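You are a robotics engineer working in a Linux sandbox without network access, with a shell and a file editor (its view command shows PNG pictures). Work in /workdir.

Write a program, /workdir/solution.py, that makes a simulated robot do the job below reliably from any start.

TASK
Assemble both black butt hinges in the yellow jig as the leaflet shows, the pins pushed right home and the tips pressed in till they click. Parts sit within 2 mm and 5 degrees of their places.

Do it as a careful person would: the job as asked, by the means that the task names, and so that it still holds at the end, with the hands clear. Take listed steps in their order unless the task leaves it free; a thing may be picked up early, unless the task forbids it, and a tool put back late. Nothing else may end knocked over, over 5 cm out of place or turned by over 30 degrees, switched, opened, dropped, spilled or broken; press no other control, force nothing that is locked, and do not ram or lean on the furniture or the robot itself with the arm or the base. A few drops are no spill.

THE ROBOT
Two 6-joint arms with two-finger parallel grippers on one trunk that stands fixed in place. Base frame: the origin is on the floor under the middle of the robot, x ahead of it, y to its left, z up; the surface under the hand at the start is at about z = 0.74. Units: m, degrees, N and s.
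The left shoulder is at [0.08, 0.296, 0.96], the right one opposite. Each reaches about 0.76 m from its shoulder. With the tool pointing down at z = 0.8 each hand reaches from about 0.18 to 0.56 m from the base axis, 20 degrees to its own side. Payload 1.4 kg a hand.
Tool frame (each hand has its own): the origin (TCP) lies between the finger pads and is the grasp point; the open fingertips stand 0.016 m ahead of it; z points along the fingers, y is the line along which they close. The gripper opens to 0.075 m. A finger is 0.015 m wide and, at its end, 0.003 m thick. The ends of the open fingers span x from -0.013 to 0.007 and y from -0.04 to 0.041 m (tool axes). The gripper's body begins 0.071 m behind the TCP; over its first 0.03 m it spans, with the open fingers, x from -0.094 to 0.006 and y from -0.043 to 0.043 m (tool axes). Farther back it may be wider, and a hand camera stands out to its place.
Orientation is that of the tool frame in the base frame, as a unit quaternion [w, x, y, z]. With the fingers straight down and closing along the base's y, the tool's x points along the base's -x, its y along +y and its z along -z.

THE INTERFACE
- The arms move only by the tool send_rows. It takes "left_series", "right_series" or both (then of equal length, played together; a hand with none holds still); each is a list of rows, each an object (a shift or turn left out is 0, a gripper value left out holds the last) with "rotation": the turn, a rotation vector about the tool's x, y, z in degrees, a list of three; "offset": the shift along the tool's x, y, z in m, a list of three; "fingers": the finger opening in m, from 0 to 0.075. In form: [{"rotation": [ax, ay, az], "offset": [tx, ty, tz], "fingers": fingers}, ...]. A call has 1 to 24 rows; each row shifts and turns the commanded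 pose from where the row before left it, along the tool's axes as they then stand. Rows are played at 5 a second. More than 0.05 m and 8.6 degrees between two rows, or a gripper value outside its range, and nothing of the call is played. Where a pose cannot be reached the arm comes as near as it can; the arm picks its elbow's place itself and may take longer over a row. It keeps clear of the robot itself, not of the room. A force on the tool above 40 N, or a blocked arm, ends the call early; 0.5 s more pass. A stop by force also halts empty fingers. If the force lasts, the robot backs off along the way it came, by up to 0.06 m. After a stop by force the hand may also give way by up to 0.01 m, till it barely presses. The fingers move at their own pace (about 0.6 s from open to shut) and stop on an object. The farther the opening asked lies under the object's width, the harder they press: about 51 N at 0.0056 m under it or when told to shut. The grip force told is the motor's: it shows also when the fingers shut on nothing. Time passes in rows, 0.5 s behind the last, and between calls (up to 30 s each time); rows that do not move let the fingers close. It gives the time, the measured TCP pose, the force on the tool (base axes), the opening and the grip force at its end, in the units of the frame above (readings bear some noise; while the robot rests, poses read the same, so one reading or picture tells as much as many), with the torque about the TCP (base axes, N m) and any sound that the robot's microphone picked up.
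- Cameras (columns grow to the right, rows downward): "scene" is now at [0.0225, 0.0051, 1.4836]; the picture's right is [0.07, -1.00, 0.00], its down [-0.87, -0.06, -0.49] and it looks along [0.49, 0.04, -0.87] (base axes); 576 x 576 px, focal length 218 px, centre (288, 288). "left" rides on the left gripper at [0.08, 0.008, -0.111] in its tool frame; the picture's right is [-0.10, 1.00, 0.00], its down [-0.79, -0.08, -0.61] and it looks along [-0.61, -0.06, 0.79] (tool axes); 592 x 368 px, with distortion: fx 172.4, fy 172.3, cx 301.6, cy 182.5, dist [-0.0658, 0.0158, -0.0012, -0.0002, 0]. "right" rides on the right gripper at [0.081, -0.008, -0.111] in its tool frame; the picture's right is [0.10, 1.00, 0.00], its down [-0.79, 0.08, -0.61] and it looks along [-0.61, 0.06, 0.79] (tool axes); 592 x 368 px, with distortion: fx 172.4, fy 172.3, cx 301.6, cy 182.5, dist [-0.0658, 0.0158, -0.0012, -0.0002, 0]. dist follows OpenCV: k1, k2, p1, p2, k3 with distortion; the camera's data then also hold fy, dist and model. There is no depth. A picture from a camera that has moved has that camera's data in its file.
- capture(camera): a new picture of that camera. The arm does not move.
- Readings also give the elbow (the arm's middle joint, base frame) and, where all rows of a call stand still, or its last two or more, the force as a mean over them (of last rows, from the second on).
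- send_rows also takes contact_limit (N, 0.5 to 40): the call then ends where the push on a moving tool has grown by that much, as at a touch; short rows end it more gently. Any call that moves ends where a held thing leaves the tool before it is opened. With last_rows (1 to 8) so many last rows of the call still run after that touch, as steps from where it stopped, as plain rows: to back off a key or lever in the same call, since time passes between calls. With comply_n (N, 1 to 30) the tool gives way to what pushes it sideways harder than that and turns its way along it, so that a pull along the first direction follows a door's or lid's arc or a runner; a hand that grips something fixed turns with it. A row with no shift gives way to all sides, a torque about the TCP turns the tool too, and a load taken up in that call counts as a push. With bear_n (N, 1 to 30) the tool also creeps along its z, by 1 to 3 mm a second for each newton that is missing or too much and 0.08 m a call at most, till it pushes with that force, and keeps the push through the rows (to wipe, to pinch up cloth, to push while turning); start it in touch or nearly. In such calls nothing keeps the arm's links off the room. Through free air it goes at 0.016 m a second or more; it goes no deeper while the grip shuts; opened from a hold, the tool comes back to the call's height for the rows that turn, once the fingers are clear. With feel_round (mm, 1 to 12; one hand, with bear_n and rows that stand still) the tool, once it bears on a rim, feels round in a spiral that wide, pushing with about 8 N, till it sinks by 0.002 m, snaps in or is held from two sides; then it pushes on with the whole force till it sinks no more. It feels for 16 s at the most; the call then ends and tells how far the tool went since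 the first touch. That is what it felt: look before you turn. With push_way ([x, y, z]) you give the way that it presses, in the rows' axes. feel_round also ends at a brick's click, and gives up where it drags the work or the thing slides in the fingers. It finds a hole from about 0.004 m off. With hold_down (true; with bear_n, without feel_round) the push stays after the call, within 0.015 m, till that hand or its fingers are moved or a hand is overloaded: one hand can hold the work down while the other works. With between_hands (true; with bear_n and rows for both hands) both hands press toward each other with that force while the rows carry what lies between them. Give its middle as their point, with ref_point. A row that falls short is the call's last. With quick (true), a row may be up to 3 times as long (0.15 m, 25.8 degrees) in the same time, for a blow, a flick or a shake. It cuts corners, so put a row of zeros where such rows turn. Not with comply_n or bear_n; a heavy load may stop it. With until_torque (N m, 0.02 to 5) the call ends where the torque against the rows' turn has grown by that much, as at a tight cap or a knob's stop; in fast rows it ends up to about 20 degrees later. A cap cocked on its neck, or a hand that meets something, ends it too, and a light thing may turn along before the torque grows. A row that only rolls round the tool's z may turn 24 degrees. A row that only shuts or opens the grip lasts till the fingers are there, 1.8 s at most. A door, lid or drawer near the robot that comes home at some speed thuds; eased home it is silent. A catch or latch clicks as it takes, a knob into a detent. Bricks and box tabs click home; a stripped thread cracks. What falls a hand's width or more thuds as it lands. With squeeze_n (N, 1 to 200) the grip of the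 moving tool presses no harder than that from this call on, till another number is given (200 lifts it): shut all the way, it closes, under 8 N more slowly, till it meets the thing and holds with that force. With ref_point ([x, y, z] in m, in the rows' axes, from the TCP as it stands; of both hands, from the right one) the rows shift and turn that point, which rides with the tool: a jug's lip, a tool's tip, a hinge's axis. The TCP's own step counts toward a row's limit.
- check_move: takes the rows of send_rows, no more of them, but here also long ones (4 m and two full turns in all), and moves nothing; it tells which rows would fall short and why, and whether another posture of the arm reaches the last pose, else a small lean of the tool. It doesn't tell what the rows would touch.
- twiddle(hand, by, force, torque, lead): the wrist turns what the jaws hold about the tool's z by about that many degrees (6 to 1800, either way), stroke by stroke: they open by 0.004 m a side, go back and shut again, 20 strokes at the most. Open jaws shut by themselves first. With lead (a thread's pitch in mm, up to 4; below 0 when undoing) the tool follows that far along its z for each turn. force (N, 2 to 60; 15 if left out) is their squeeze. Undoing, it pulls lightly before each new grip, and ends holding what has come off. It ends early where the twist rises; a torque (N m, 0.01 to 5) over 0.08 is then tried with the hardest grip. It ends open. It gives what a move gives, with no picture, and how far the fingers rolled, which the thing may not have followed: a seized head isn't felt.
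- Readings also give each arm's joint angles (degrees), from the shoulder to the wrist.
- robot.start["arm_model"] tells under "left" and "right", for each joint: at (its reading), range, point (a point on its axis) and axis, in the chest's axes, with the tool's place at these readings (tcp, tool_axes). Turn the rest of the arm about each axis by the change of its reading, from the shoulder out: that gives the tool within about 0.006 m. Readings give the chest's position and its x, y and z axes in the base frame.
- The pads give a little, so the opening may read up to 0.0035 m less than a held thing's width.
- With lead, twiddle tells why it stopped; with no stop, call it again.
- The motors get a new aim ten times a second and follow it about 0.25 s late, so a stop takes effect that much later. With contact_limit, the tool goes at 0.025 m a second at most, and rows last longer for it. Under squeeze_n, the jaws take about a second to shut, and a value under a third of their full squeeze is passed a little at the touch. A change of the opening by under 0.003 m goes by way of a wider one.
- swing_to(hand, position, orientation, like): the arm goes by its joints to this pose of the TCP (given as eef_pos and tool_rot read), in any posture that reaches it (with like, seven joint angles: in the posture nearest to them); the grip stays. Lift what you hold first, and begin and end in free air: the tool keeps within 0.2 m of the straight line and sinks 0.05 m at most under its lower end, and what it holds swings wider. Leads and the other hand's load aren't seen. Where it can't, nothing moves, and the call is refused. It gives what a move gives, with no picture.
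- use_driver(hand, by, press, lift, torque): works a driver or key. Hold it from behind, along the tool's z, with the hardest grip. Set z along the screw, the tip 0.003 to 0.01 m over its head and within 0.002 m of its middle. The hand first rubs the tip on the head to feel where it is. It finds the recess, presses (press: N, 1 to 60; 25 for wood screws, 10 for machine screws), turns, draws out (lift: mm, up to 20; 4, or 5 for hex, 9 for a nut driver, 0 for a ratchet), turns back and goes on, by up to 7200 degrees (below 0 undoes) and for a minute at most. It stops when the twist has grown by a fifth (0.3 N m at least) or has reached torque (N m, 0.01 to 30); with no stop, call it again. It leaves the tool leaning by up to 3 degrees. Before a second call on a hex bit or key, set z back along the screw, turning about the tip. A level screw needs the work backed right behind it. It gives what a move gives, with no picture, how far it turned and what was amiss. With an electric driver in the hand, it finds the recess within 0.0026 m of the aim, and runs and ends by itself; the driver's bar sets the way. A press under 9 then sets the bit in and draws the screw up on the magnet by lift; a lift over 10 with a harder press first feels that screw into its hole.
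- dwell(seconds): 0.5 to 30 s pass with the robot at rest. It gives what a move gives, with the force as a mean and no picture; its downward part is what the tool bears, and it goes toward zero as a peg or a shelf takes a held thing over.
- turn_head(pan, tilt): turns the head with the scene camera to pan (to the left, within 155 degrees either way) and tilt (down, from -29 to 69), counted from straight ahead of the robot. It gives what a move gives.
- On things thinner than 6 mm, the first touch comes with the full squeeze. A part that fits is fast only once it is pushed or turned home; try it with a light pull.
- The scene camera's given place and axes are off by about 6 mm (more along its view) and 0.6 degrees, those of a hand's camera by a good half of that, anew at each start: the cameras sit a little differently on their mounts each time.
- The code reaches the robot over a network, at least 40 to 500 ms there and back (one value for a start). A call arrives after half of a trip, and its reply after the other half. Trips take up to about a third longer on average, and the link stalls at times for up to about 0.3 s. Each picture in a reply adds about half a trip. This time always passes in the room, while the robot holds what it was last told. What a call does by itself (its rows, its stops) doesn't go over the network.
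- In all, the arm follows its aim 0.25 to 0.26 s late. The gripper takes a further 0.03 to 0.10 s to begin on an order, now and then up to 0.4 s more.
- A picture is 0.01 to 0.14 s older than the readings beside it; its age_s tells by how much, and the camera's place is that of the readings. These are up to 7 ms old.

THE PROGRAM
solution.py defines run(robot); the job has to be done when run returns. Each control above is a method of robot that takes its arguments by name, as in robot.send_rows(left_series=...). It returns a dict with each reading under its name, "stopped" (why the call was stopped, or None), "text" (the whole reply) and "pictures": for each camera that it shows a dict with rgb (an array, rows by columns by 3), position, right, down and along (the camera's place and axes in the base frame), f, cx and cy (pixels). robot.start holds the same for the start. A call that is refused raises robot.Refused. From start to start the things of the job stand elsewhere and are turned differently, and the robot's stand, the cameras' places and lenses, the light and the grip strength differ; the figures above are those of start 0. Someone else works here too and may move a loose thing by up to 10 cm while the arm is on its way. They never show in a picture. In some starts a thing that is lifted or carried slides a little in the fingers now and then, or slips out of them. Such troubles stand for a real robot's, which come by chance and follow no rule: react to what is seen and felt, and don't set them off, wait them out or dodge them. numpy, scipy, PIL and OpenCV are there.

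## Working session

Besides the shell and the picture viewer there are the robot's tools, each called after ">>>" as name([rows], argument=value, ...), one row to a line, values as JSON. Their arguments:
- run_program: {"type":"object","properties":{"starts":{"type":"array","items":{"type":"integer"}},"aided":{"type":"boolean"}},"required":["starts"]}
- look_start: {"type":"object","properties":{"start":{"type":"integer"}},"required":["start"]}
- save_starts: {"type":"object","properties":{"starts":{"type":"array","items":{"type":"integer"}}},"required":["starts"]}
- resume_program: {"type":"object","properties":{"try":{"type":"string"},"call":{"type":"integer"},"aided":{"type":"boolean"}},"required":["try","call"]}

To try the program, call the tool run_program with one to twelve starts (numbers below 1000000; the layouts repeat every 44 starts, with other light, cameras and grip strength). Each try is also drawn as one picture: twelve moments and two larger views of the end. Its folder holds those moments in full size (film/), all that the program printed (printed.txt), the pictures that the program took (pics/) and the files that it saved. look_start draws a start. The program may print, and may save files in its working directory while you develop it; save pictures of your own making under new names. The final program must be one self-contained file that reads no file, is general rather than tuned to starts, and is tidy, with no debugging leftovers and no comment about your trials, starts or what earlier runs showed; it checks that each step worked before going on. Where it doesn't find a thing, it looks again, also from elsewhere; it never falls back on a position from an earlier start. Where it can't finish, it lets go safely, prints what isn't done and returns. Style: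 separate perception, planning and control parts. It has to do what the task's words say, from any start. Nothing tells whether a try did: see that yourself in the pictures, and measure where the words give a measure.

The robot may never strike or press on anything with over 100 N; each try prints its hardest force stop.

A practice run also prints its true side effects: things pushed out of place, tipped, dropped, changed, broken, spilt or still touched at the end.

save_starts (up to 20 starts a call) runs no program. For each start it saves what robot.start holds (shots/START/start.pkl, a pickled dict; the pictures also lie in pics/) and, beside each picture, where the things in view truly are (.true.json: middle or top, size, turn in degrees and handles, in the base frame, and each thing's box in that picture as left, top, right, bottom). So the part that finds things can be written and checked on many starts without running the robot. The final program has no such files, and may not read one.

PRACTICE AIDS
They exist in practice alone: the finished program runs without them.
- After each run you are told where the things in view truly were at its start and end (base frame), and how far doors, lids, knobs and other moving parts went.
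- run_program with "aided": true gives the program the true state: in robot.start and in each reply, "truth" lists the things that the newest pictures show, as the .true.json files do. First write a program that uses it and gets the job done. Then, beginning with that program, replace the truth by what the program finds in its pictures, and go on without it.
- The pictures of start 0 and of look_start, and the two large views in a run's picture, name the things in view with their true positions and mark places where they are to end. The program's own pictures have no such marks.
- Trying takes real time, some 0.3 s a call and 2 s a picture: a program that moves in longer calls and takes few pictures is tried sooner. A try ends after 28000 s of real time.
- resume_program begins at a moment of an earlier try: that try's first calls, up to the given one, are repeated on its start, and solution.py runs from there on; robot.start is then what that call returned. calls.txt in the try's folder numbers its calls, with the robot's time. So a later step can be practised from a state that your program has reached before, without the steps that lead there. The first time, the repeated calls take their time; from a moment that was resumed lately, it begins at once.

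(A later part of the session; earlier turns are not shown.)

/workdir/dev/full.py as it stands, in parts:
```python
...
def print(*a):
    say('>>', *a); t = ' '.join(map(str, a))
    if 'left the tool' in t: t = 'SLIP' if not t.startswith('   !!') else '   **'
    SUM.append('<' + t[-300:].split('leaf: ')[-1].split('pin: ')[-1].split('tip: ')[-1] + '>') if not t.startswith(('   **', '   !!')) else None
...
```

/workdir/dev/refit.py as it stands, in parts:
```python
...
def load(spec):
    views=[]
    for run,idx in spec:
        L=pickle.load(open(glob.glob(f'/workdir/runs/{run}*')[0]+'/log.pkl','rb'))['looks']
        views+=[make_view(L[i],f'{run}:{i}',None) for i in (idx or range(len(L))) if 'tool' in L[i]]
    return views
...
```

```bash
cd /workdir; sed -n '421,$p' src/g_job.py; cat dev/full.py dev/build.py
```

```text
        try:
            do_step(bench, hands.for_part(name), hinge, name)
        except Trouble as trouble:
            print(f"{hinge.label} hinge, {name}: {trouble}")
            failures[name] += 1
            free_hand(bench, hands.busy)


def inspect(bench, hands):
    """Looks again at every head, and reopens the step of one that no longer sits home."""
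    for name, hinge in itertools.product((TIP, PIN), bench.hinges):
        try:
            if name in hinge.checked and not head_is_home(bench, hands.for_part(name), hinge, name):
                raise Trouble("it is no longer home")
        except Trouble as trouble:
            print(f"{hinge.label} hinge, {name}: {trouble}")
            hinge.checked.discard(name)


def get_ready(robot, arm):
    """Moves an arm out of the head's view, and calibrates its camera."""
    shots = [(Picture(robot.start["pictures"][arm.name]), arm.gap)]
    for place in ((0.27, 0.4, 0.97), (0.33, 0.44, 0.92), (0.24, 0.42, 1.0)):
        try:
            arm.swing(pose(np.multiply(place, (1, arm.side, 1)), DOWN))
            shots.append((arm.capture(), arm.gap))
            arm.mount = calibrate(inverse(arm.reading) @ shots[-1][0].pose, shots)
            return
        except Trouble as trouble:
            print(trouble)
    raise Trouble(f"the {arm.name} arm could not be made ready")


def find_bench(robot):
    for turn in (None, (0, 55), (-15, 62), (15, 62), (0, 67)):
        if turn:
            robot.turn_head(pan=turn[0], tilt=turn[1])
        try:
            return Bench(find_fixtures(Picture(robot.capture(camera="scene")["pictures"]["scene"])))
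        except Trouble as trouble:
            print(trouble)
    raise Trouble("the jig and the holders were not found")


def finish(bench, hands):
    for hinge in bench.hinges:
        assemble(bench, hands, hinge)
    if all(len(hinge.checked) == len(ORDER) for hinge in bench.hinges):
        inspect(bench, hands)
        for hinge in bench.hinges:
            assemble(bench, hands, hinge)
    undone = [f"{name} of the {hinge.label} hinge" for hinge in bench.hinges for name in ORDER if name not in hinge.checked]
    print("Not done: " + ", ".join(undone) if undone else "Both hinges are assembled.")
    hands.stand_by()


def run(robot):
    try:
        arms = [Arm(robot, name) for name in ("left", "right")]
        for arm in arms:
            get_ready(robot, arm)
        bench = find_bench(robot)
        finish(bench, Hands(bench, *arms))
    except (Trouble, robot.Refused) as trouble:
        print(f"Stopped: {trouble}")
_run, _feed, _head_gap, _do_step, _push, _plan, _survey, _point, _for_part = run, Arm.feed, head_gap, do_step, Arm.push, plan_transfer, Bench.survey, with_point_seen, Hands.for_part
def feed(self, goal, way, till, slack, steer):
    n = self.robot.n; ok = _feed(self, goal, way, till, slack, steer)
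    say(f'   feed {ok} c{n}-{self.robot.n} short {self.short(goal, way) / MM:.1f} till {till / MM:.1f} miss', fmt(twist_between(goal, self.tool) * U), 'F', fmt(self.force), 'lead', fmt(twist_between(self.reading, self.command) * U, 0))
    if not ok and self.short(goal, way) > till + 2.5 * MM: SUM.append(f'{self.short(goal, way) / MM:.0f}!')
    return ok
def push(self, force, point):
    before = self.tool; _push(self, force, point); say('   push F', fmt(self.force), 'moved', fmt(twist_between(before, self.tool) * U), self.reply.get('heard') or '')
    if self.reply.get('heard'): SUM.append(f'{self.reply["heard"]}{abs(self.force[1]):.0f}')
def head_gap(*a):
    g = _head_gap(*a); say(f'   gap {g / MM:.2f}'); SUM.append(f'g{g / MM:.1f}'); return g
def with_point_seen(picture, pin, across):
    p = _point(picture, pin, across); say('   point', fmt((apply(p, PIN_LENGTH * Y) - apply(pin.pose, PIN_LENGTH * Y)) * 1000)); return p
def plan_transfer(kin, sides, part, seat, obstacles):
    t0 = time.process_time(); plan = _plan(kin, sides, part, seat, obstacles)
    if not plan: say('   no plan', sides); SUM.append('noplan'); return plan
    grip, arrival = plan; z = grip[:3, 2]; z2 = (inverse(seat) @ arrival @ grip)[:3, 2]
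    t = f'(s{np.arcsin(abs(z[1])) / DEG:.0f} l{np.arctan2(z[0], -z[2]) / DEG:.0f}>{np.arctan2(z2[0], -z2[2]) / DEG:.0f})'
    say('   plan', t, sides, 'grip', fmt(grip[:3, 3] * 1000), f'strain {kin.strain(part.pose @ grip):.1f} {kin.strain(arrival @ grip):.1f} {time.process_time() - t0:.1f}s'); return plan
def survey(self, arm, name, point):
    t0 = time.process_time(); parts = _survey(self, arm, name, point)
    for b in parts: say('   see', b.name, fmt(b.centre() * 1000), 'yaw', round(heading(b.pose) / DEG, 1), 'tilt', round(np.arccos(min(b.pose[2, 2], 1)) / DEG, 1), self.in_slot(b), f'{time.process_time() - t0:.1f}s')
    return parts
def for_part(self, name):
    checkpoint(self.bench, self); say(f'=== {name} c{self.left.robot.n} t={self.left.robot.t}'); SUM.append('|' + {LEAF3: '3', LEAF2: '2'}.get(name, name[0]))
    return _for_part(self, name)
_print = print
def say(*a): NOTES.append(' '.join(map(str, a)))
def print(*a):
    say('>>', *a); t = ' '.join(map(str, a))
    if 'left the tool' in t: t = 'SLIP' if not t.startswith('   !!') else '   **'
    SUM.append('<' + t[-300:].split('leaf: ')[-1].split('pin: ')[-1].split('tip: ')[-1] + '>') if not t.startswith(('   **', '   !!')) else None
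Arm.feed, Arm.push, Bench.survey, Hands.for_part = feed, push, survey, for_part
@guarded
def _go(robot):
    if 'BLOB' in globals(): finish(*restore(robot, BLOB))
    else: _run(robot)
def run(robot):
    _go(robot); open('notes.txt', 'w').write('\n'.join(NOTES) + '\n'); _print(' '.join(SUM), f't={CALLS[-1][3].get("t")}')
# usage: build.py [experiment.py [run_dir checkpoint]] | final
import sys, base64, zlib; sys.path.insert(0,'/workdir/dev')
from lib import *
s=source()
if sys.argv[1]!='final':
    s+=open('/workdir/dev/harness.py').read()
    if len(sys.argv)>2:
        blob=pickle.load(open(sys.argv[2]+'/log.pkl','rb'))['states'][sys.argv[3]]
        st=pickle.loads(blob)
        s+='\nimport base64, zlib\nBLOB=zlib.decompress(base64.b64decode(%r))\n'%base64.b64encode(zlib.compress(blob)).decode()
    s+='\n'+open(sys.argv[1]).read()
open('/workdir/solution.py','w').write(s); compile(s,'solution.py','exec'); print(len(s))
```

```bash
cd /workdir; cat dev/harness.py; cat dev/relook.py dev/show.py; python3 dev/build.py dev/full.py
```

```text
# ---------------------------------------------------------------- dev harness
import pickle, time, traceback
LOOKS, CALLS, NOTES, SUM = [], [], [], []
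U = np.array([1000] * 3 + [1 / DEG] * 3)
np.set_printoptions(suppress=True, linewidth=200)
def say(*a):
    print(*a)
def fmt(v, n=1):
    return '[' + ' '.join(f'{x:.{n}f}' for x in np.ravel(v)) + ']'
class Spy:
    def __init__(s, robot):
        s.r = robot; s.start = robot.start; s.Refused = robot.Refused; s.n = 0; s.shot = None; s.t = 0
    def __getattr__(s, name):
        def f(**k):
            r = getattr(s.r, name)(**k); s.n += 1; s.t = r.get('t', s.t)
            if name == 'capture': s.shot = r['pictures'][k['camera']]
            CALLS.append((s.n, name, k, {a: b for a, b in r.items() if a != 'pictures'}))
            if r.get('stopped'): print(f'   !! call {s.n} stopped: {r["stopped"]}')
            for key in r:
                if 'sound' in key or 'heard' in key: print(f'   ** call {s.n} {key}: {r[key]}')
            return r
        return f
_look = Bench.look
def look(self, arm, unknowns=(), **k):
    unknowns = list(unknowns); tool0 = arm.tool; hold0 = arm.hold; t0 = time.process_time()
    cov = arm.error.predict(arm.angles, arm.travel)[1]
    before = [u.body.pose for u in unknowns]
    scene0 = [(b.name, b.pose) for b in self.scene()]
    rec = dict(arm=arm.name, tool0=tool0, cov=cov, mount=arm.mount, gap=arm.gap, reading=arm.reading, command=arm.command, angles=arm.angles, travel=arm.travel,
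               scene0=scene0, held=arm.held and (arm.held.name, hold0), unknowns=[(u.body.name, u.mean, u.root, u.pivot) for u in unknowns],
               where=[f.name for f in traceback.extract_stack(limit=3)[:2] if f.name != 'sight'][-1], nloose=len(self.loose), force=arm.force)
    LOOKS.append(rec)
    try:
        view = _look(self, arm, unknowns, **k)
    finally:
        rec['shot'] = arm.robot.shot; rec['call'] = arm.robot.n
    rec['tool'] = view.carrier.body.pose; rec['scene'] = [(b.name, b.pose) for b in view.scene[:-1]]
    rec['fitted'] = [(b.name, b.pose) for b in view.outlines]; rec['post'] = view.covariance
    s = f'L{len(LOOKS)-1} c{arm.robot.n} {rec["where"]} {arm.name[0]} surprise{fmt(twist_between(tool0, rec["tool"]) * U)} sup ' + ' '.join(f'{view.support(b):.2f}/{o.weight.sum():.0f}' for b, o in view.outlines.items())
    for u, p in zip(unknowns, before): s += f' moved{fmt(twist_between(p, u.body.pose) * U)}'
    if arm.held:
        d = twist_between(rec['tool'] @ hold0, arm.held.pose) * U; s += f' slid{fmt(d)}'
        if np.linalg.norm(d[:3]) > 2 or np.abs(d[3:]).max() > 3: SUM.append(f'slid{np.linalg.norm(d[:3]):.0f}mm{np.linalg.norm(d[3:]):.0f}d@L{len(LOOKS)-1}')
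    jig = self.fixtures[JIG].pose
    for b in [u.body for u in unknowns] + ([arm.held] if arm.held else []):
        own = inverse(jig) @ b.pose
        if np.abs(own[:2, 3]).max() < 0.17:
            nest = NESTS[np.argmin(np.abs(NESTS[:, 0] - own[0, 3]))]
            s += f' injig{fmt(twist_between(pose(nest), own) * U)}'
    rec['line'] = s; say(s + f' {time.process_time() - t0:.1f}s')
    return view
Bench.look = look
def state_of(bench, hands):
    arms = [hands.left, hands.right]
    return dict(fixtures={n: b.pose for n, b in bench.fixtures.items()}, loose=[(b.name, b.pose) for b in bench.loose], lost=bench.lost,
                hinges=[({n: b.pose for n, b in h.parts.items()}, h.checked) for h in bench.hinges], busy=hands.busy and arms.index(hands.busy),
                arms=[dict(kin=a.kinematics.__dict__, err={k: v for k, v in a.error.__dict__.items() if k != 'kinematics'}, held=a.held and (a.held.name, a.held.pose),
                           rest={k: v for k, v in a.__dict__.items() if k not in ('robot', 'kinematics', 'error', 'held', 'reply')}) for a in arms])
STATES = {}
def checkpoint(bench, hands):
    n = hands.left.robot.n; STATES[str(n)] = pickle.dumps(state_of(bench, hands))
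def restore(robot, blob):
    st = pickle.loads(blob); bench = Bench({n: body_of(n, p) for n, p in st['fixtures'].items()})
    bench.loose = [body_of(*b) for b in st['loose']]; bench.lost = st['lost']; arms = []
    for h, (parts, checked) in zip(bench.hinges, st['hinges']): h.parts = {n: body_of(n, p) for n, p in parts.items()}; h.checked = checked
    for d in st['arms']:
        a = Arm.__new__(Arm); a.__dict__.update(d['rest']); a.robot = robot
        a.kinematics = Kinematics.__new__(Kinematics); a.kinematics.__dict__.update(d['kin'])
        a.error = ArmError(a.kinematics); a.error.__dict__.update(d['err']); a.held = d['held'] and body_of(*d['held']); arms.append(a)
    hands = Hands(bench, *arms); hands.busy = None if st['busy'] is None else arms[st['busy']]
    return bench, hands
def guarded(body):
    def run(robot):
        try:
            body(Spy(robot))
        except Exception:
            print(traceback.format_exc()[-1200:])
        finally:
            pickle.dump(dict(looks=LOOKS, calls=CALLS, states=STATES, notes=NOTES), open('log.pkl', 'wb'))
    return run
# replays logged looks with the present src
import sys; sys.path.insert(0,'/workdir/dev')
from lib import *
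G=load_src(); globals().update({k:v for k,v in G.items() if k[:2]!='__'})
class FakeErr:
    def __init__(s,cov): s.cov=cov
    def predict(s,*a): return np.zeros(6),s.cov
    def learn(s,*a): pass
class FakeArm:
    def __init__(s,r,tool=None):
        s.name=r['arm']; s.side=1 if s.name=='left' else -1; s.r=r; s.tool=r['tool0'] if tool is None else tool; s.error=FakeErr(r['cov']); s.angles=s.travel=None; s.reading=r['reading']; s.gap=r['gap']; s.mount=r['mount']
        s.held=r['held'] and body_of(r['held'][0],pose()); s.hold=r['held'] and r['held'][1]
    def capture(s): return Picture(s.r['shot'])
def bench_of(r):
    bodies=[body_of(*b) for b in r['scene0']]
    b=Bench({x.name:x for x in bodies[:4]}); b.loose=bodies[4:]
    return b
def relook(r,tool=None):
    b=bench_of(r); arm=FakeArm(r,tool); un=[]
    for n,mean,root,pivot in r['unknowns']:
        body=min((x for x in b.scene() if x.name==n),key=lambda x:np.linalg.norm(x.pose[:3,3]-mean[:3,3])); body.pose=mean; un.append(Unknown(body,root,pivot))
    return b.look(arm,un),b,arm
def looks(run): return pickle.load(open(glob.glob(f'/workdir/runs/{run}*')[0]+'/log.pkl','rb'))['looks']
def fmt(v,n=1): return '['+' '.join(f'{x:.{n}f}' for x in np.ravel(v))+']'
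# usage: show.py run_dir scale looks... [-c x0,y0,x1,y1] [-n]: overlays of fitted looks
import sys; sys.path.insert(0,'/workdir/dev')
from lib import *
globals().update({k:v for k,v in load_src(PARTS[:4]).items() if k[:2]!='__'})
a=sys.argv[1:]; crop=None; bare='-n' in a
if bare: a.remove('-n')
if '-c' in a: i=a.index('-c'); crop=tuple(map(int,a[i+1].split(','))); a=a[:i]+a[i+2:]
d=glob.glob(f'/workdir/runs/{a[0]}*')[0]
L=pickle.load(open(d+'/log.pkl','rb'))['looks']; ims=[]
for i in map(int,a[2:]):
    r=L[i]; p=Picture(r['shot']); tool=r.get('tool',r['tool0']); p.pose=tool@r['mount']
    scene=[body_of(*b) for b in r.get('scene',r['scene0'])]+[Body('hand',hand_shape(r['gap'],1.),tool)]
    outs=[Outline(p,body_of(*b),scene) for b in r.get('fitted',r['scene0'])]
    for o in outs: o.match(p,2)
    ims.append(label(overlay(p,[] if bare else outs,float(a[1]),crop or ((0,0,592,250) if bare else None)),f"L{i} {r['where']}"))
tile(ims)
87327
```

>>> run_program(starts=[0,1])

```text
start 0: the program ran to its end; ended at 1787 s after 1367 calls; force stops 1, the hardest at 40 N; side effects: none; picture: runs/018_start0/film.png
truly, at the start (base frame, m): three-knuckle leaf middle [0.497, 0.397, 0.764], turned 8.0 degrees; two-knuckle leaf middle [0.414, 0.397, 0.764], turned 179.0 degrees; button-head pin middle [0.431, -0.302, 0.764], turned 10.0 degrees; three-knuckle leaf middle [0.497, 0.263, 0.764], turned 8.0 degrees; two-knuckle leaf middle [0.414, 0.263, 0.764], turned 179.0 degrees; button-head pin middle [0.479, -0.302, 0.764], turned 10.0 degrees; button tip middle [0.315, 0.296, 0.763], turned 90.0 degrees; button tip middle [0.315, 0.24, 0.763], turned 90.0 degrees; leaflet middle [0.72, 0.146, 0.873], turned -89.0 degrees
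truly, at the end (base frame, m): three-knuckle leaf middle [0.405, 0.03, 0.77], turned -7.0 degrees; two-knuckle leaf middle [0.37, 0.03, 0.77], turned -179.0 degrees; button-head pin middle [0.505, 0.017, 0.77], turned 0.0 degrees; three-knuckle leaf middle [0.525, 0.03, 0.77], turned 2.0 degrees; two-knuckle leaf middle [0.491, 0.03, 0.77], turned -178.0 degrees; button-head pin middle [0.385, 0.017, 0.77], turned 0.0 degrees; leaflet middle [0.72, 0.146, 0.873], turned -89.0 degrees
re from after the stop); the commanded pose is now the measured one> |t noplan <something is in the left hand's way> |t <something is in the left hand's way> <something is in the left hand's way> <something is in the left hand's way> <something is in the left hand's way> <something is in the left hand's way> noplan noplan <no grip reaches the one at [0.292 0.229 0.754]> noplan noplan <no grip reaches the one at [0.306 0.22  0.754]> <something is in the left hand's way> <something is in the left hand's way> <something is in the left hand's way> <no tip can be taken> |t <something is in the left hand's way> <something is in the left hand's way> <something is in the left hand's way> <something is in the left hand's way> <something is in the left hand's way> <the tip is not where it was> |t <something is in the left hand's way> <something is in the left hand's way> <something is in the left hand's way> <something is in the left hand's way> <something is in the left hand's way> <something is in the left hand's way> <something is in the left hand's way> <something is in the left hand's way> <something is in the left hand's way> <something is in the left hand's way> <no tip can be taken> |t noplan noplan <no grip reaches the one at [0.293 0.228 0.754]> noplan noplan <no grip reaches the one at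 [0.305 0.221 0.754]> noplan <something is in the left hand's way> |t <something is in the left hand's way> <something is in the left hand's way> <something is in the left hand's way> <something is in the left hand's way> <something is in the left hand's way> <something is in the left hand's way> <the tip is not where it was> |3 <something is in the left hand's way> |2 <something is in the left hand's way> |2 <something is in the left hand's way> <putting back: something is in the left hand's way> 39! |2 <something is in the left hand's way> <putting back: something is in the left hand's way> 89! |2 <something is in the left hand's way> |2 <SLIP> |2 14! 13! 13! |p slid2mm0d@L103 slid1mm4d@L106 g18.8 g18.5 -0! g1.5 <the pin stays short of home> |p 1! g18.8 0! g1.2 1! g19.0 <the pin stays short of home> |p 1! g18.8 0! g18.5 1! g18.5 <the pin stays short of home> |p 1! g19.0 1! g1.2 1! g18.8 <the pin stays short of home> |p 0! g18.8 1! g1.2 1! g1.2 <the pin stays short of home> |p 1! g1.5 1! g1.2 1! g18.5 <the pin stays short of home> |p 0! g1.2 1! g1.2 1! g1.5 <the pin stays short of home> <Not done: tip of the far hinge, pin of the near hinge, tip of the near hinge> t=1787.2

start 1: the program ran to its end; ended at 2511 s after 1956 calls; force stops 1, the hardest at 42 N; side effects: none; picture: runs/018_start1/film.png
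truly, at the start (base frame, m): three-knuckle leaf middle [0.497, 0.297, 0.764], turned 8.0 degrees; two-knuckle leaf middle [0.414, 0.297, 0.764], turned 179.0 degrees; button-head pin middle [0.431, -0.402, 0.764], turned 10.0 degrees; three-knuckle leaf middle [0.497, 0.163, 0.764], turned 8.0 degrees; two-knuckle leaf middle [0.414, 0.163, 0.764], turned 179.0 degrees; button-head pin middle [0.479, -0.402, 0.764], turned 10.0 degrees; button tip middle [0.315, 0.196, 0.763], turned 90.0 degrees; button tip middle [0.315, 0.14, 0.763], turned 90.0 degrees
truly, at the end (base frame, m): three-knuckle leaf middle [0.404, -0.07, 0.77], turned 7.0 degrees; two-knuckle leaf middle [0.37, -0.07, 0.77], turned -179.0 degrees; button-head pin middle [0.385, -0.083, 0.77], turned 0.0 degrees; three-knuckle leaf middle [0.525, -0.051, 0.775], turned -91.0 degrees; two-knuckle leaf middle [0.491, -0.051, 0.775], turned -75.0 degrees; button-head pin middle [0.505, -0.083, 0.772], turned -13.0 degrees; button tip middle [0.384, -0.013, 0.769], turned 159.0 degrees; leaflet middle [0.699, -0.095, 0.873], turned -87.0 degrees
|3 |2 8! 8! <something is in the left hand's way> |2 slid2mm1d@L25 8! 7! |p <SLIP> |p <something is in the right hand's way> <putting back: the right arm stopped in row 5 (right hand): the force on the tool passed its limit at 42 N (the readings are from after the stop); the commanded pose is now the measured one> 34! |p slid3mm3d@L50 <the pin has shifted in the fingers> |p 12! 6! g2.2 g2.0 g2.0 <the pin stays short of home> |p g2.2 g21.0 g2.0 <the pin stays short of home> |p g2.2 g2.0 g2.0 <the pin stays short of home> |p g20.2 g20.8 g21.0 <the pin stays short of home> |3 |2 13! 13! 13! 13! <something is in the left hand's way> |2 slid0mm4d@L115 13!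 <something is in the left hand's way> |2 13! <the two-knuckle leaf does not lie flat in its nest> |2 13! 13! 13! 13! 13! 6! <the two-knuckle leaf does not go into its place> |2 |p <the fingers did not close on the pin> |p noplan noplan <no grip reaches the one at [ 0.422 -0.417  0.752]> noplan noplan <no grip reaches the one at [ 0.371 -0.168  0.745]> g1.0 0! g19.2 g0.5 |t snap9 g22.5 -0! g22.3 -0! g22.3 <the tip stays short of home> |t -0! g22.3 0! g22.5 -0! g22.0 <the tip stays short of home> |t -0! g22.3 0! g22.8 0! g22.5 <the tip stays short of home> |t 0! g22.3 0! g22.5 1! g22.8 <the tip stays short of home> |t 0! g22.5 0! g22.8 0! g22.5 <the tip stays short of home> |t 0! g22.5 1! g22.8 0! g22.3 <the tip stays short of home> |t -0! g22.3 0! g22.5 1! g22.8 <the tip stays short of home> <Not done: pin of the far hinge, tip of the far hinge, tip of the near hinge> t=2510.2
```

```bash
cd /workdir; head -150 runs/018_start0/notes.txt | cut -c1-260
```

```text
=== three-knuckle leaf c5 t=3.4
L0 c7 survey l surprise[-11.0 -15.4 -0.3 -0.2 0.7 -1.7] sup 1.00/219 0.1s
   see three-knuckle leaf [482.1 246.3 761.2] yaw 0.7 tilt 0.0 True 1.8s
   see three-knuckle leaf [480.7 379.8 761.2] yaw 0.6 tilt 0.0 True 1.8s
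   plan (s10 l12>12) [1] grip [-2.5 2.6 11.6] strain 0.0 0.0 0.5s
L1 c9 take l surprise[0.4 -3.5 0.7 0.7 -0.4 -0.2] sup 0.98/278 0.95/82 moved[0.3 -0.7 -0.0 0.0 -0.0 -0.2] 0.2s
L2 c12 take l surprise[0.1 -1.0 0.5 0.1 -0.2 -0.2] sup 0.99/266 0.95/93 moved[-0.1 0.3 -0.0 0.0 0.0 -0.1] 0.2s
L3 c17 take l surprise[0.0 -0.3 0.1 -0.1 -0.3 -0.1] sup 0.99/263 0.95/97 moved[-0.2 0.0 -0.0 0.0 0.0 -0.1] 0.3s
L4 c24 take l surprise[-0.3 1.1 -0.6 -0.1 -0.0 0.1] sup 0.99/193 0.99/90 slid[-0.1 -1.3 -0.2 0.5 0.1 0.0] 0.2s
L5 c27 approaches l surprise[9.9 7.6 -2.9 0.9 0.2 -0.4] sup 0.81/725 0.91/88 slid[0.1 -0.2 -0.2 -0.1 -0.1 0.0] injig[12.8 9.1 28.7 0.7 -0.4 -0.3] 0.7s
L6 c32 approaches l surprise[1.1 1.7 0.8 -0.0 -0.2 0.0] sup 0.78/660 0.94/91 slid[-0.0 0.1 0.1 0.1 0.0 -0.0] injig[-0.2 1.3 21.3 0.1 -0.3 0.0] 0.5s
L7 c36 approaches l surprise[0.6 0.4 0.1 0.1 0.0 0.0] sup 0.79/684 0.93/81 slid[0.1 -0.0 -0.0 -0.1 0.2 0.1] injig[-0.5 0.4 14.8 0.1 0.5 -0.0] 0.5s
   feed True c36-40 short 0.2 till 0.5 miss [-0.7 -0.5 0.2 -0.0 0.2 -0.1] F [0.1 0.5 -0.4] lead [4 -2 3 -0 -1 0]
L8 c45 check_leaves l surprise[0.1 -1.1 -0.1 0.0 -0.2 -0.2] sup 0.73/1013 0.95/98 moved[-0.7 -0.1 0.0 0.3 -1.0 -0.4] injig[-0.7 -0.1 0.0 0.3 -1.0 -0.4] 0.8s
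=== two-knuckle leaf c45 t=50.5
L9 c48 survey l surprise[-1.3 -2.5 -0.1 -0.1 0.1 -0.3] sup 0.99/164 0.1s
   see two-knuckle leaf [402.9 379.3 761.1] yaw 0.5 tilt 0.0 True 2.2s
   see two-knuckle leaf [404.2 245.5 761.1] yaw 0.5 tilt 0.0 True 2.2s
   plan (s10 l4>8) [1] grip [-1.0 20.8 13.9] strain 0.0 0.0 0.5s
L10 c50 take l surprise[-0.2 -0.0 -0.0 -0.4 -0.2 0.2] sup 0.98/299 0.97/58 moved[-0.2 -0.1 0.0 -0.0 0.0 0.0] 0.2s
L11 c53 take l surprise[0.3 0.5 0.3 0.1 -0.1 0.1] sup 0.99/294 0.94/60 moved[-0.1 0.2 -0.0 0.0 0.0 -0.1] 0.2s
L12 c57 take l surprise[0.0 -0.8 -0.5 -0.2 -0.1 -0.1] sup 0.98/278 0.84/64 moved[0.0 -0.0 0.0 0.0 0.0 0.0] 0.3s
L13 c63 take l surprise[-0.0 -0.0 0.1 0.1 0.0 0.1] sup 1.00/302 1.00/48 slid[-0.0 0.3 -0.1 0.3 0.2 -0.2] 0.3s
L14 c65 approaches l surprise[0.8 0.6 1.1 0.2 -0.1 -0.0] sup 0.81/695 1.00/32 slid[-0.0 -0.0 0.1 0.2 0.1 0.0] injig[0.3 1.5 33.8 0.3 -4.5 0.0] 0.6s
L15 c67 approaches l surprise[0.6 0.9 0.5 0.1 -0.1 0.3] sup 0.83/716 1.00/39 slid[0.0 0.1 -0.0 -0.0 0.1 0.1] injig[0.8 0.6 24.1 0.6 -3.8 0.1] 0.6s
L16 c72 approaches l surprise[-0.1 -0.0 -0.0 0.1 -0.1 -0.1] sup 0.84/735 0.98/33 slid[0.0 -0.1 0.0 0.1 -0.4 -0.0] injig[-0.1 -0.7 18.7 0.3 -4.2 -0.2] 0.6s
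   feed False c77-81 short 10.6 till 0.5 miss [1.0 -1.1 10.6 -0.3 -0.3 0.2] F [0.5 -1.3 3.2] lead [1 -1 -5 -0 -0 -0]
L17 c86 approaches l surprise[-0.7 -1.0 -0.3 0.1 0.1 -0.1] sup 0.83/729 0.98/42 slid[0.0 0.1 -0.0 0.0 0.3 0.1] injig[-0.5 -1.0 21.2 0.1 -3.7 -0.2] 0.6s
L18 c88 approaches l surprise[0.1 0.1 -0.3 0.1 0.1 -0.0] sup 0.83/731 0.99/41 slid[0.0 -0.0 0.0 -0.0 0.1 0.0] injig[-1.2 -0.5 19.6 -0.2 -4.0 -0.2] 0.6s
   feed True c92-97 short 0.3 till 0.5 miss [0.3 0.0 0.3 0.0 -0.1 -0.1] F [0.1 -0.5 1.3] lead [1 -0 -4 -0 -0 -0]
L19 c103 check_leaves l surprise[0.6 1.0 -0.4 -0.0 0.1 0.1] sup 0.70/935 0.67/81 0.37/30 moved[0.8 -0.5 -0.4 0.1 -0.5 -0.4] moved[0.7 -0.0 0.0 0.3 3.0 0.1] injig[0.1 -0.6 -0.4 0.1 -0.5 -0.4] injig[0.7 -0.0 0.0 0.3 3.0 0.1] 0.7s
L20 c106 check_leaves l surprise[-0.6 -1.9 0.5 0.0 0.1 -0.2] sup 0.71/890 0.62/49 moved[0.0 -0.1 0.1 0.4 3.0 0.1] injig[0.7 -0.1 0.1 0.4 3.0 0.1] 0.7s
=== pin c106 t=116.6
L21 c110 survey r surprise[-1.9 -11.8 0.7 0.0 0.5 1.2] sup 0.89/93 0.1s
   see pin [476.4 -330.5 764.1] yaw -0.1 tilt 0.0 True 1.6s
   see pin [428.6 -330.4 764.1] yaw 0.1 tilt 0.0 True 1.6s
   plan (s25 l-8>-0) [-1] grip [1.1 -12.6 7.9] strain 0.0 0.0 0.6s
L22 c112 take r surprise[2.1 -2.3 -0.3 0.3 0.0 0.7] sup 0.96/101 0.89/17 moved[-0.0 -0.8 -0.0 0.0 0.0 1.1] 0.1s
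L23 c115 take r surprise[-0.2 0.7 0.4 0.1 -0.2 0.0] sup 0.92/95 0.84/15 moved[0.0 -0.0 -0.0 -0.0 -0.0 -0.4] 0.1s
L24 c118 take r surprise[-0.1 -2.0 -0.1 -0.1 0.0 -0.2] sup 0.87/93 0.99/15 moved[-0.0 -0.0 -0.0 -0.0 -0.0 -0.3] 0.1s
L25 c127 take r surprise[-0.1 -0.3 -0.3 0.1 -0.1 -0.1] sup 0.93/99 1.00/6 slid[0.1 0.5 0.6 0.1 0.0 0.0] 0.1s
L26 c131 approaches r surprise[-6.6 -1.2 -0.3 -0.7 0.7 0.2] sup 0.85/236 0.89/5 slid[0.0 -0.1 0.1 0.4 0.0 -0.0] injig[-6.1 -153.8 31.0 -0.4 -7.4 0.1] 0.3s
   point [0.0 0.0 0.0]
L27 c134 approaches r surprise[-0.5 -0.7 0.2 -0.1 0.0 0.1] sup 0.83/199 0.84/7 slid[0.1 0.0 0.2 0.2 0.0 -0.1] injig[-0.9 -150.9 -1.1 0.0 -7.6 0.0] 0.3s
   point [-0.0 -0.0 -0.4]
L28 c138 approaches r surprise[-0.7 0.4 0.5 -0.3 0.1 0.1] sup 0.83/222 0.61/8 slid[-0.0 -0.1 0.6 2.8 0.0 0.0] injig[-0.9 -144.4 1.1 2.6 -7.9 -0.1] 0.7s
   point [-0.0 0.1 -5.2]
   feed True c140-143 short 82.3 till 83.0 miss [0.4 -82.3 0.3 0.1 -0.1 0.1] F [-1.2 0.5 0.4] lead [1 3 -0 0 -0 -0]
   feed True c144-155 short 6.8 till 9.0 miss [1.8 -6.8 1.2 0.2 -0.1 -0.0] F [-0.6 -1.1 0.1] lead [-1 1 -3 -0 0 -0]
L29 c161 push_home r surprise[-1.7 -0.2 -1.6 -0.0 0.1 -0.3] sup 0.84/462 0.3s
   feed False c164-173 short -2.2 till -3.0 miss [0.2 2.2 -0.4 -0.8 0.1 -0.5] F [1.2 -3.2 1.9] lead [-2 13 -1 2 -1 1]
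   push F [-0.9 -6.3 2.1] moved [-0.2 1.0 0.5 0.1 -0.1 0.2] 
   push F [2.9 -6.2 0.3] moved [0.2 1.1 0.9 0.2 -0.1 0.3] 
L30 c184 head_is_home r surprise[-2.4 -2.7 -1.1 -0.2 0.2 0.1] sup 0.67/641 0.87/55 moved[0.4 1.0 -0.0 -0.0 0.0 0.0] injig[0.5 0.6 -0.0 -0.0 0.0 0.0] 0.6s
   gap 1.00
L31 c188 push_home r surprise[0.1 -1.4 -0.7 0.1 -0.1 -0.3] sup 0.84/496 0.3s
   feed False c193-199 short 0.2 till -3.0 miss [-0.1 -0.2 0.3 -0.8 0.3 -0.6] F [1.7 -2.0 0.9] lead [-2 10 -2 1 -0 1]
   push F [3.8 -3.1 1.7] moved [0.4 1.3 0.8 0.3 -0.1 0.2] 
   push F [-0.8 -8.3 2.5] moved [-0.6 1.2 -0.5 0.1 0.0 0.2] 
   push F [-3.5 -12.4 1.3] moved [-0.2 0.9 -0.1 0.3 -0.1 0.1] 
   push F [2.0 -13.5 2.1] moved [0.1 1.5 1.2 0.2 -0.2 0.0] 
L32 c211 head_is_home r surprise[-1.6 1.7 -0.9 0.0 0.0 0.2] sup 0.67/664 0.89/54 moved[0.0 -0.3 -0.0 0.0 0.0 0.0] injig[0.5 0.3 -0.0 -0.0 0.0 0.0] 0.7s
   gap 0.75
=== tip c211 t=237.9
L33 c217 survey l surprise[-2.3 -3.5 -0.1 -0.1 -0.6 -0.0] sup 0.98/147 0.1s
   see tip [303.3 279.9 763.4] yaw -4.0 tilt 0.0 True 1.2s
   plan (s30 l0>0) [1] grip [0.0 16.6 7.8] strain 0.0 0.0 0.5s
L34 c219 take l surprise[3.8 -0.1 0.2 0.1 -0.7 1.1] sup 0.98/77 1.00/12 moved[4.0 3.6 -0.0 -0.0 0.0 2.4] 0.1s
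L35 c221 take l surprise[0.5 0.3 0.9 -0.0 -0.2 0.2] sup 0.94/55 0.95/12 moved[-0.1 0.3 -0.0 -0.0 -0.0 0.2] 0.1s
L36 c224 take l surprise[0.6 1.1 -0.3 0.1 -0.2 0.5] sup 0.90/54 0.76/12 moved[-0.1 -0.5 0.0 0.0 -0.0 0.2] 0.2s
L37 c228 take l surprise[0.8 -0.3 0.3 0.1 -0.2 0.2] sup 0.99/72 1.00/7 slid[0.0 -0.3 0.0 0.7 -0.0 0.0] 0.2s
L38 c231 approaches l surprise[2.2 4.2 -0.0 0.3 -0.1 -0.2] sup 0.88/492 1.00/7 slid[0.0 0.0 -0.1 -0.0 0.0 -0.0] injig[5.7 72.4 33.4 0.0 -0.6 -0.3] 0.4s
L39 c233 approaches l surprise[0.5 0.5 0.3 0.2 0.0 -0.1] sup 0.91/461 0.44/6 slid[-0.0 0.1 0.0 -0.2 0.0 -0.0] injig[0.2 66.3 0.6 0.0 -0.2 -0.3] 1.3s
>> far hinge, tip: the tip has shifted in the fingers
L40 c238 put_down l surprise[2.2 0.6 0.3 -0.1 -0.2 0.8] sup 0.90/139 1.00/7 slid[0.0 -0.2 -0.0 0.4 0.0 0.0] 0.2s
L41 c248 put_down l surprise[0.1 -0.5 -0.2 -0.1 -0.1 -0.1] sup 0.91/139 1.00/5 slid[0.0 -0.1 -0.1 0.3 0.0 0.0] 0.2s
   feed False c254-258 short 9.6 till 0.5 miss [1.2 -0.1 9.6 -1.1 0.1 0.8] F [-3.0 6.3 27.3] lead [-11 -1 -26 2 1 -2]
>>    !! call 259 stopped: stopped in row 1 (left hand): the force on the tool passed its limit at 40 N (the readings are from after the stop); the commanded pose is now the measured one
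>> putting back: the left arm stopped in row 1 (left hand): the force on the tool passed its limit at 40 N (the readings are from after the stop); the commanded pose is now the measured one
=== tip c261 t=295.5
L42 c264 survey l surprise[0.7 -0.3 0.4 -0.1 -0.3 0.2] sup 0.98/151 0.2s
   see tip [300.4 227.1 758.9] yaw -130.2 tilt 50.1 True 1.5s
   no plan [1]
   plan (s0 l-12>-0) [1, -1] grip [1.5 8.2 6.8] strain 1.3 0.0 4.4s
>> far hinge, tip: something is in the left hand's way
=== tip c272 t=319.0
L43 c277 survey l surprise[2.1 5.4 0.5 0.2 -0.1 0.1] sup 0.81/171 0.3s
   see tip [302.3 233.7 764.3] yaw -67.1 tilt 50.1 True 1.4s
>> tip: something is in the left hand's way
>> tip: something is in the left hand's way
>> tip: something is in the left hand's way
>> tip: something is in the left hand's way
>> tip: something is in the left hand's way
L44 c303 survey l surprise[-0.5 -1.6 -0.1 0.2 -0.2 -0.0] sup 0.99/113 0.1s
   see tip [306.5 220.1 753.8] yaw 3.0 tilt 0.0 True 1.2s
   see tip [291.5 228.8 753.8] yaw -161.7 tilt 0.0 False 1.2s
   no plan [1]
   no plan [1, -1]
>> tip: no grip reaches the one at [0.292 0.229 0.754]
   no plan [1]
   no plan [1, -1]
>> tip: no grip reaches the one at [0.306 0.22  0.754]
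>> tip: something is in the left hand's way
>> tip: something is in the left hand's way
>> tip: something is in the left hand's way
>> far hinge, tip: no tip can be taken
=== tip c316 t=418.9
>> tip: something is in the left hand's way
L45 c326 survey l surprise[-0.1 -0.6 -0.2 -0.1 -0.1 0.1] sup 0.99/99 0.2s
   see tip [292.4 230.2 753.8] yaw -7.4 tilt 0.0 True 1.1s
>> tip: something is in the left hand's way
>> tip: something is in the left hand's way
>> tip: something is in the left hand's way
>> tip: something is in the left hand's way
L46 c347 survey l surprise[-0.1 -0.3 0.1 0.1 0.1 0.0] sup 0.99/111 0.2s
   see tip [306.4 219.8 753.8] yaw 4.1 tilt 0.0 True 1.4s
   plan (s30 l0>0) [1] grip [0.0 13.7 12.3] strain 0.0 0.0 4.3s
L47 c352 take l surprise[0.2 0.9 0.2 0.1 0.0 0.2] sup 0.90/133 0.76/7 moved[2.1 -5.5 0.0 0.0 0.0 0.6] 0.1s
L48 c356 take l surprise[1.0 -0.1 0.2 -0.1 -0.1 0.3] sup 0.91/145 0.09/7 moved[0.1 -0.9 0.0 0.0 0.0 0.1] 0.2s
>> far hinge, tip: the tip is not where it was
=== tip c358 t=483.9
>> tip: something is in the left hand's way
>> tip: something is in the left hand's way
>> tip: something is in the left hand's way
>> tip: something is in the left hand's way
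>> tip: something is in the left hand's way
>> tip: something is in the left hand's way
>> tip: something is in the left hand's way
>> tip: something is in the left hand's way
>> tip: something is in the left hand's way
>> tip: something is in the left hand's way
>> far hinge, tip: no tip can be taken
=== tip c403 t=558.2
L49 c408 survey l surprise[0.9 2.0 0.1 0.2 -0.1 -0.2] sup 0.83/161 0.2s
   see tip [302.1 235.7 761.2] yaw 62.1 tilt 52.0 True 1.2s
L50 c414 survey l surprise[0.3 -0.4 -0.2 -0.1 -0.1 0.0] sup 0.98/106 0.1s
   see tip [292.9 227.7 753.8] yaw -160.2 tilt 0.0 False 1.1s
   see tip [305.1 221.3 753.8] yaw 11.2 tilt 0.0 True 1.1s
   no plan [1]
   no plan [1, -1]
>> tip: no grip reaches the one at [0.293 0.228 0.754]
   no plan [1]
   no plan [1, -1]
>> tip: no grip reaches the one at [0.305 0.221 0.754]
L51 c419 survey l surprise[1.7 -0.9 -0.1 0.5 0.1 -0.0] sup 0.76/236 0.3s
   see tip [296.0 238.2 753.8] yaw -7.2 tilt 0.0 True 1.6s
   see tip [306.7 232.0 765.8] yaw 171.8 tilt 67.1 False 1.6s
   no plan [1]
   plan (s25 l20>-4) [1, -1] grip [-4.3 6.0 11.7] strain 0.0 0.0 3.5s
>> far hinge, tip: something is in the left hand's way
```

View /workdir/runs/018_start0/film.png

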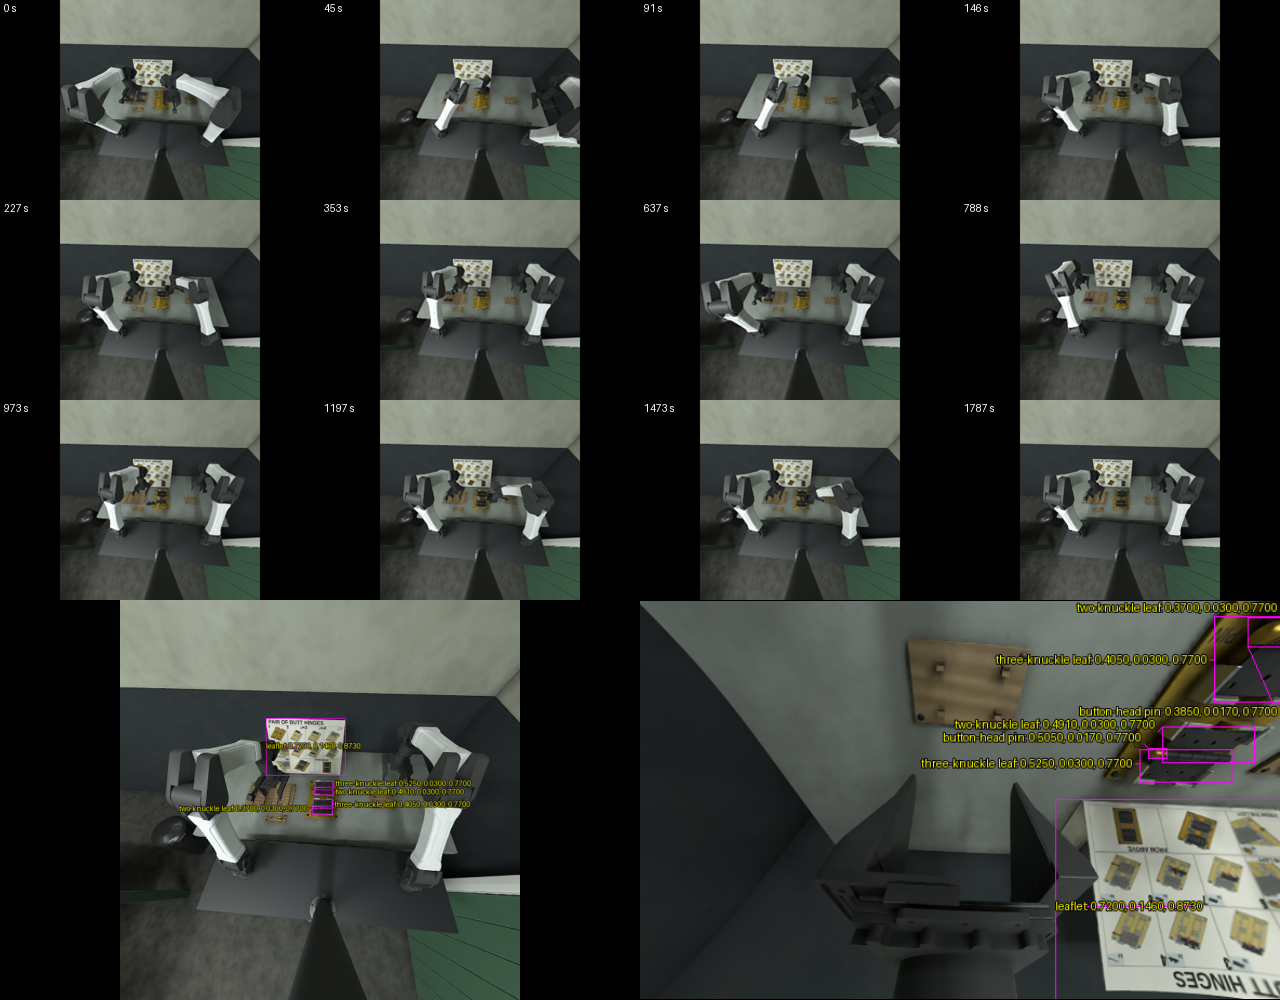

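```bash
cd /workdir; python3 dev/show.py 018_start0 4 33 39 42 44 -c 200,40,400,200 -n; python3 - <<'E'
import pickle,numpy as np
np.set_printoptions(suppress=True,precision=4,linewidth=200)
d=pickle.load(open('runs/018_start0/log.pkl','rb'))
for n,name,k,r in d['calls']:
    if 262<=n<=285:
        rows=k.get('left_series',[])
        print(n,name,len(rows),np.sum([x['offset'] for x in rows],axis=0).round(3) if rows else '',r.get('left_eef_pos'),r.get('left_joint angles'),r.get('left_force'))
        if n in (270,271,272,280): print(r['text'][:600])
E
```

```text
262 send_rows 3 [-0.014 -0.002 -0.024] [0.3084, 0.262, 0.8084] [-2.5, 11.6, 0.0, 135.0, 36.2, 58.6, -90.4] [-1.7, -1.1, -0.4]
263 send_rows 12 [-0.057  0.033 -0.076] [0.3652, 0.2608, 0.8941] [7.7, 19.3, 0.0, 101.5, 58.5, 90.5, -1.0] [-2.1, -0.6, -0.7]
264 capture 0  None None None
265 send_rows 8 [ 0.091 -0.025  0.052] [0.3054, 0.2541, 0.8253] [1.1, -13.2, 0.0, 162.1, -6.0, 71.1, -17.4] [2.4, 0.3, 0.3]
266 send_rows 3 [ 0.012 -0.005  0.   ] [0.3054, 0.2545, 0.8252] [1.0, -13.2, 0.0, 162.1, -5.9, 71.1, -17.4] [0.8, 0.9, -0.3]
267 send_rows 3 [ 0.012 -0.006 -0.001] [0.3047, 0.2543, 0.8248] [0.9, -13.3, 0.0, 162.2, -5.9, 71.1, -17.4] [0.5, -0.5, 0.1]
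268 send_rows 6 [-0.023  0.011  0.001] [0.3258, 0.2577, 0.8373] [4.1, -5.5, 0.0, 147.0, 10.6, 78.4, -13.6] [-1.5, 0.5, 0.1]
269 send_rows 1 [0. 0. 0.] [0.3259, 0.2577, 0.8373] [4.0, -5.5, 0.0, 147.0, 10.5, 78.4, -13.6] [-0.9, 0.7, 0.0]
270 send_rows 3 [-0.007 -0.001 -0.021] [0.3204, 0.2581, 0.8585] [4.0, -10.0, 0.0, 144.7, 17.9, 78.4, -13.7] [0.3, 0.7, -2.4]
t: 317.1
left_eef_pos: [0.3204, 0.2581, 0.8585]
left_tool_rot: [0.243, 0.172, 0.951, -0.078]
left_force: [0.3, 0.7, -2.4]
left_torque: [0.01, -0.03, 0.0]
left_finger_gap: 0.0222
left_finger_force: 0.1
left_joint angles: [4.0, -10.0, 0.0, 144.7, 17.9, 78.4, -13.7]
left_elbow: [0.0336, 0.3043, 1.2172]
right_eef_pos: [0.4888, -0.3011, 0.8957]
right_tool_rot: [0.05, 0.026, 0.998, 0.0]
right_force: [0.2, 0.4, 1.0]
right_torque: [-0.04, 0.0, -0.01]
right_finger_gap: 0.0745
right_finger_force: 0.0
right_joint angles: [-0.3, 42.1, 0.0, 65.4, 66.8, 90.2, 2.6]
right_elbow: [0.2594, -0.2991, 1.1535]
left
271 send_rows 1 [ 0.004  0.002 -0.002] [0.3214, 0.2615, 0.8617] [3.3, -10.9, 0.0, 144.8, 18.0, 78.3, -14.1] [2.5, -0.3, -0.1]
t: 317.9
left_eef_pos: [0.3214, 0.2615, 0.8617]
left_tool_rot: [0.249, 0.171, 0.95, -0.076]
left_force: [2.5, -0.3, -0.1]
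left_torque: [0.0, -0.06, 0.04]
left_finger_gap: 0.0222
left_finger_force: 0.0
left_joint angles: [3.3, -10.9, 0.0, 144.8, 18.0, 78.3, -14.1]
left_elbow: [0.0302, 0.305, 1.2203]
right_eef_pos: [0.4888, -0.3011, 0.8957]
right_tool_rot: [0.05, 0.026, 0.998, 0.0]
right_force: [-0.1, -0.3, 0.1]
right_torque: [-0.01, 0.03, 0.01]
right_finger_gap: 0.0745
right_finger_force: 0.0
right_joint angles: [-0.3, 42.1, 0.0, 65.4, 66.8, 90.2, 2.6]
right_elbow: [0.2594, -0.2991, 1.1535]
lef
272 send_rows 2 [ 0.005 -0.001 -0.   ] [0.3152, 0.2638, 0.8578] [3.0, -11.5, 0.0, 146.1, 17.8, 78.2, -14.4] [0.1, -0.6, 0.1]
t: 319.0
left_eef_pos: [0.3152, 0.2638, 0.8578]
left_tool_rot: [0.246, 0.17, 0.951, -0.075]
left_force: [0.1, -0.6, 0.1]
left_torque: [0.02, -0.02, 0.01]
left_finger_gap: 0.0222
left_finger_force: 0.0
left_joint angles: [3.0, -11.5, 0.0, 146.1, 17.8, 78.2, -14.4]
left_elbow: [0.0248, 0.3014, 1.22]
right_eef_pos: [0.4888, -0.3012, 0.8957]
right_tool_rot: [0.05, 0.026, 0.998, 0.0]
right_force: [0.2, -0.5, -0.2]
right_torque: [-0.03, -0.01, 0.0]
right_finger_gap: 0.0745
right_finger_force: 0.1
right_joint angles: [-0.4, 42.1, 0.0, 65.4, 66.8, 90.2, 2.6]
right_elbow: [0.2594, -0.2991, 1.1535]
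left
273 send_rows 5 [-0.06  -0.015  0.004] [0.3655, 0.2308, 0.8727] [12.9, 22.1, 0.0, 102.8, 54.4, 89.7, -2.4] [-2.5, 1.4, -0.5]
274 send_rows 4 [ 0.001 -0.005 -0.015] [0.3627, 0.2267, 0.885] [13.8, 21.5, 0.0, 100.8, 57.8, 89.9, -1.6] [1.2, -0.2, -0.5]
275 send_rows 2 [ 0.004 -0.001 -0.007] [0.3591, 0.2262, 0.892] [14.1, 20.5, 0.0, 100.7, 59.1, 90.2, -1.1] [3.3, -0.6, -0.1]
276 send_rows 1 [ 0.003  0.001 -0.001] [0.3577, 0.2269, 0.8954] [14.0, 19.0, 0.0, 101.7, 58.5, 90.3, -0.8] [1.2, -0.4, 0.3]
277 capture 0  None None None
278 send_rows 5 [ 0.051  0.098 -0.022] [0.32, 0.3316, 0.918] [-6.5, 8.7, 0.0, 109.4, 61.6, 90.6, -0.1] [2.2, -0.6, -0.1]
279 send_rows 4 [0.    0.006 0.018] [0.3172, 0.3379, 0.9031] [-7.8, 9.0, 0.0, 112.6, 57.9, 90.5, -1.3] [0.9, -0.3, 0.5]
280 send_rows 3 [-0.005  0.001  0.009] [0.3208, 0.3384, 0.8939] [-7.8, 10.4, 0.0, 113.1, 55.9, 90.5, -1.3] [-2.3, -1.1, 0.1]
t: 329.9
left_eef_pos: [0.3208, 0.3384, 0.8939]
left_tool_rot: [0.005, -0.057, 0.998, 0.005]
left_force: [-2.3, -1.1, 0.1]
left_torque: [0.0, 0.01, -0.02]
left_finger_gap: 0.0751
left_finger_force: 0.1
left_joint angles: [-7.8, 10.4, 0.0, 113.1, 55.9, 90.5, -1.3]
left_elbow: [0.1244, 0.3083, 1.221]
right_eef_pos: [0.4888, -0.3011, 0.8957]
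right_tool_rot: [0.05, 0.026, 0.998, 0.0]
right_force: [-0.2, -0.4, 0.3]
right_torque: [0.03, 0.03, 0.0]
right_finger_gap: 0.0745
right_finger_force: 0.1
right_joint angles: [-0.3, 42.1, 0.0, 65.4, 66.8, 90.2, 2.6]
right_elbow: [0.2594, -0.2991, 1.1535]
left 
281 send_rows 2 [-0.004 -0.001  0.003] [0.3221, 0.3387, 0.8886] [-8.0, 11.8, 0.0, 112.8, 55.6, 90.2, -1.5] [-0.2, 0.0, 0.0]
282 send_rows 4 [ 0.015  0.005 -0.002] [0.3106, 0.3422, 0.891] [-9.0, 9.3, 0.0, 115.2, 55.7, 90.2, -2.4] [0.4, -0.3, 0.3]
283 send_rows 9 [-0.07  -0.206  0.035] [0.3351, 0.1216, 0.8573] [33.2, 26.0, 0.0, 100.8, 52.2, 89.9, -2.3] [-2.1, 1.6, -0.4]
284 send_rows 6 [ 0.001 -0.01  -0.027] [0.3269, 0.1154, 0.8801] [34.7, 24.4, 0.0, 97.9, 57.6, 89.8, -1.1] [-0.1, -0.3, -2.2]
285 send_rows 3 [ 0.005 -0.005 -0.011] [0.3206, 0.1138, 0.891] [35.6, 22.6, 0.0, 97.8, 59.3, 89.9, -0.5] [-0.1, 0.0, -0.6]
```

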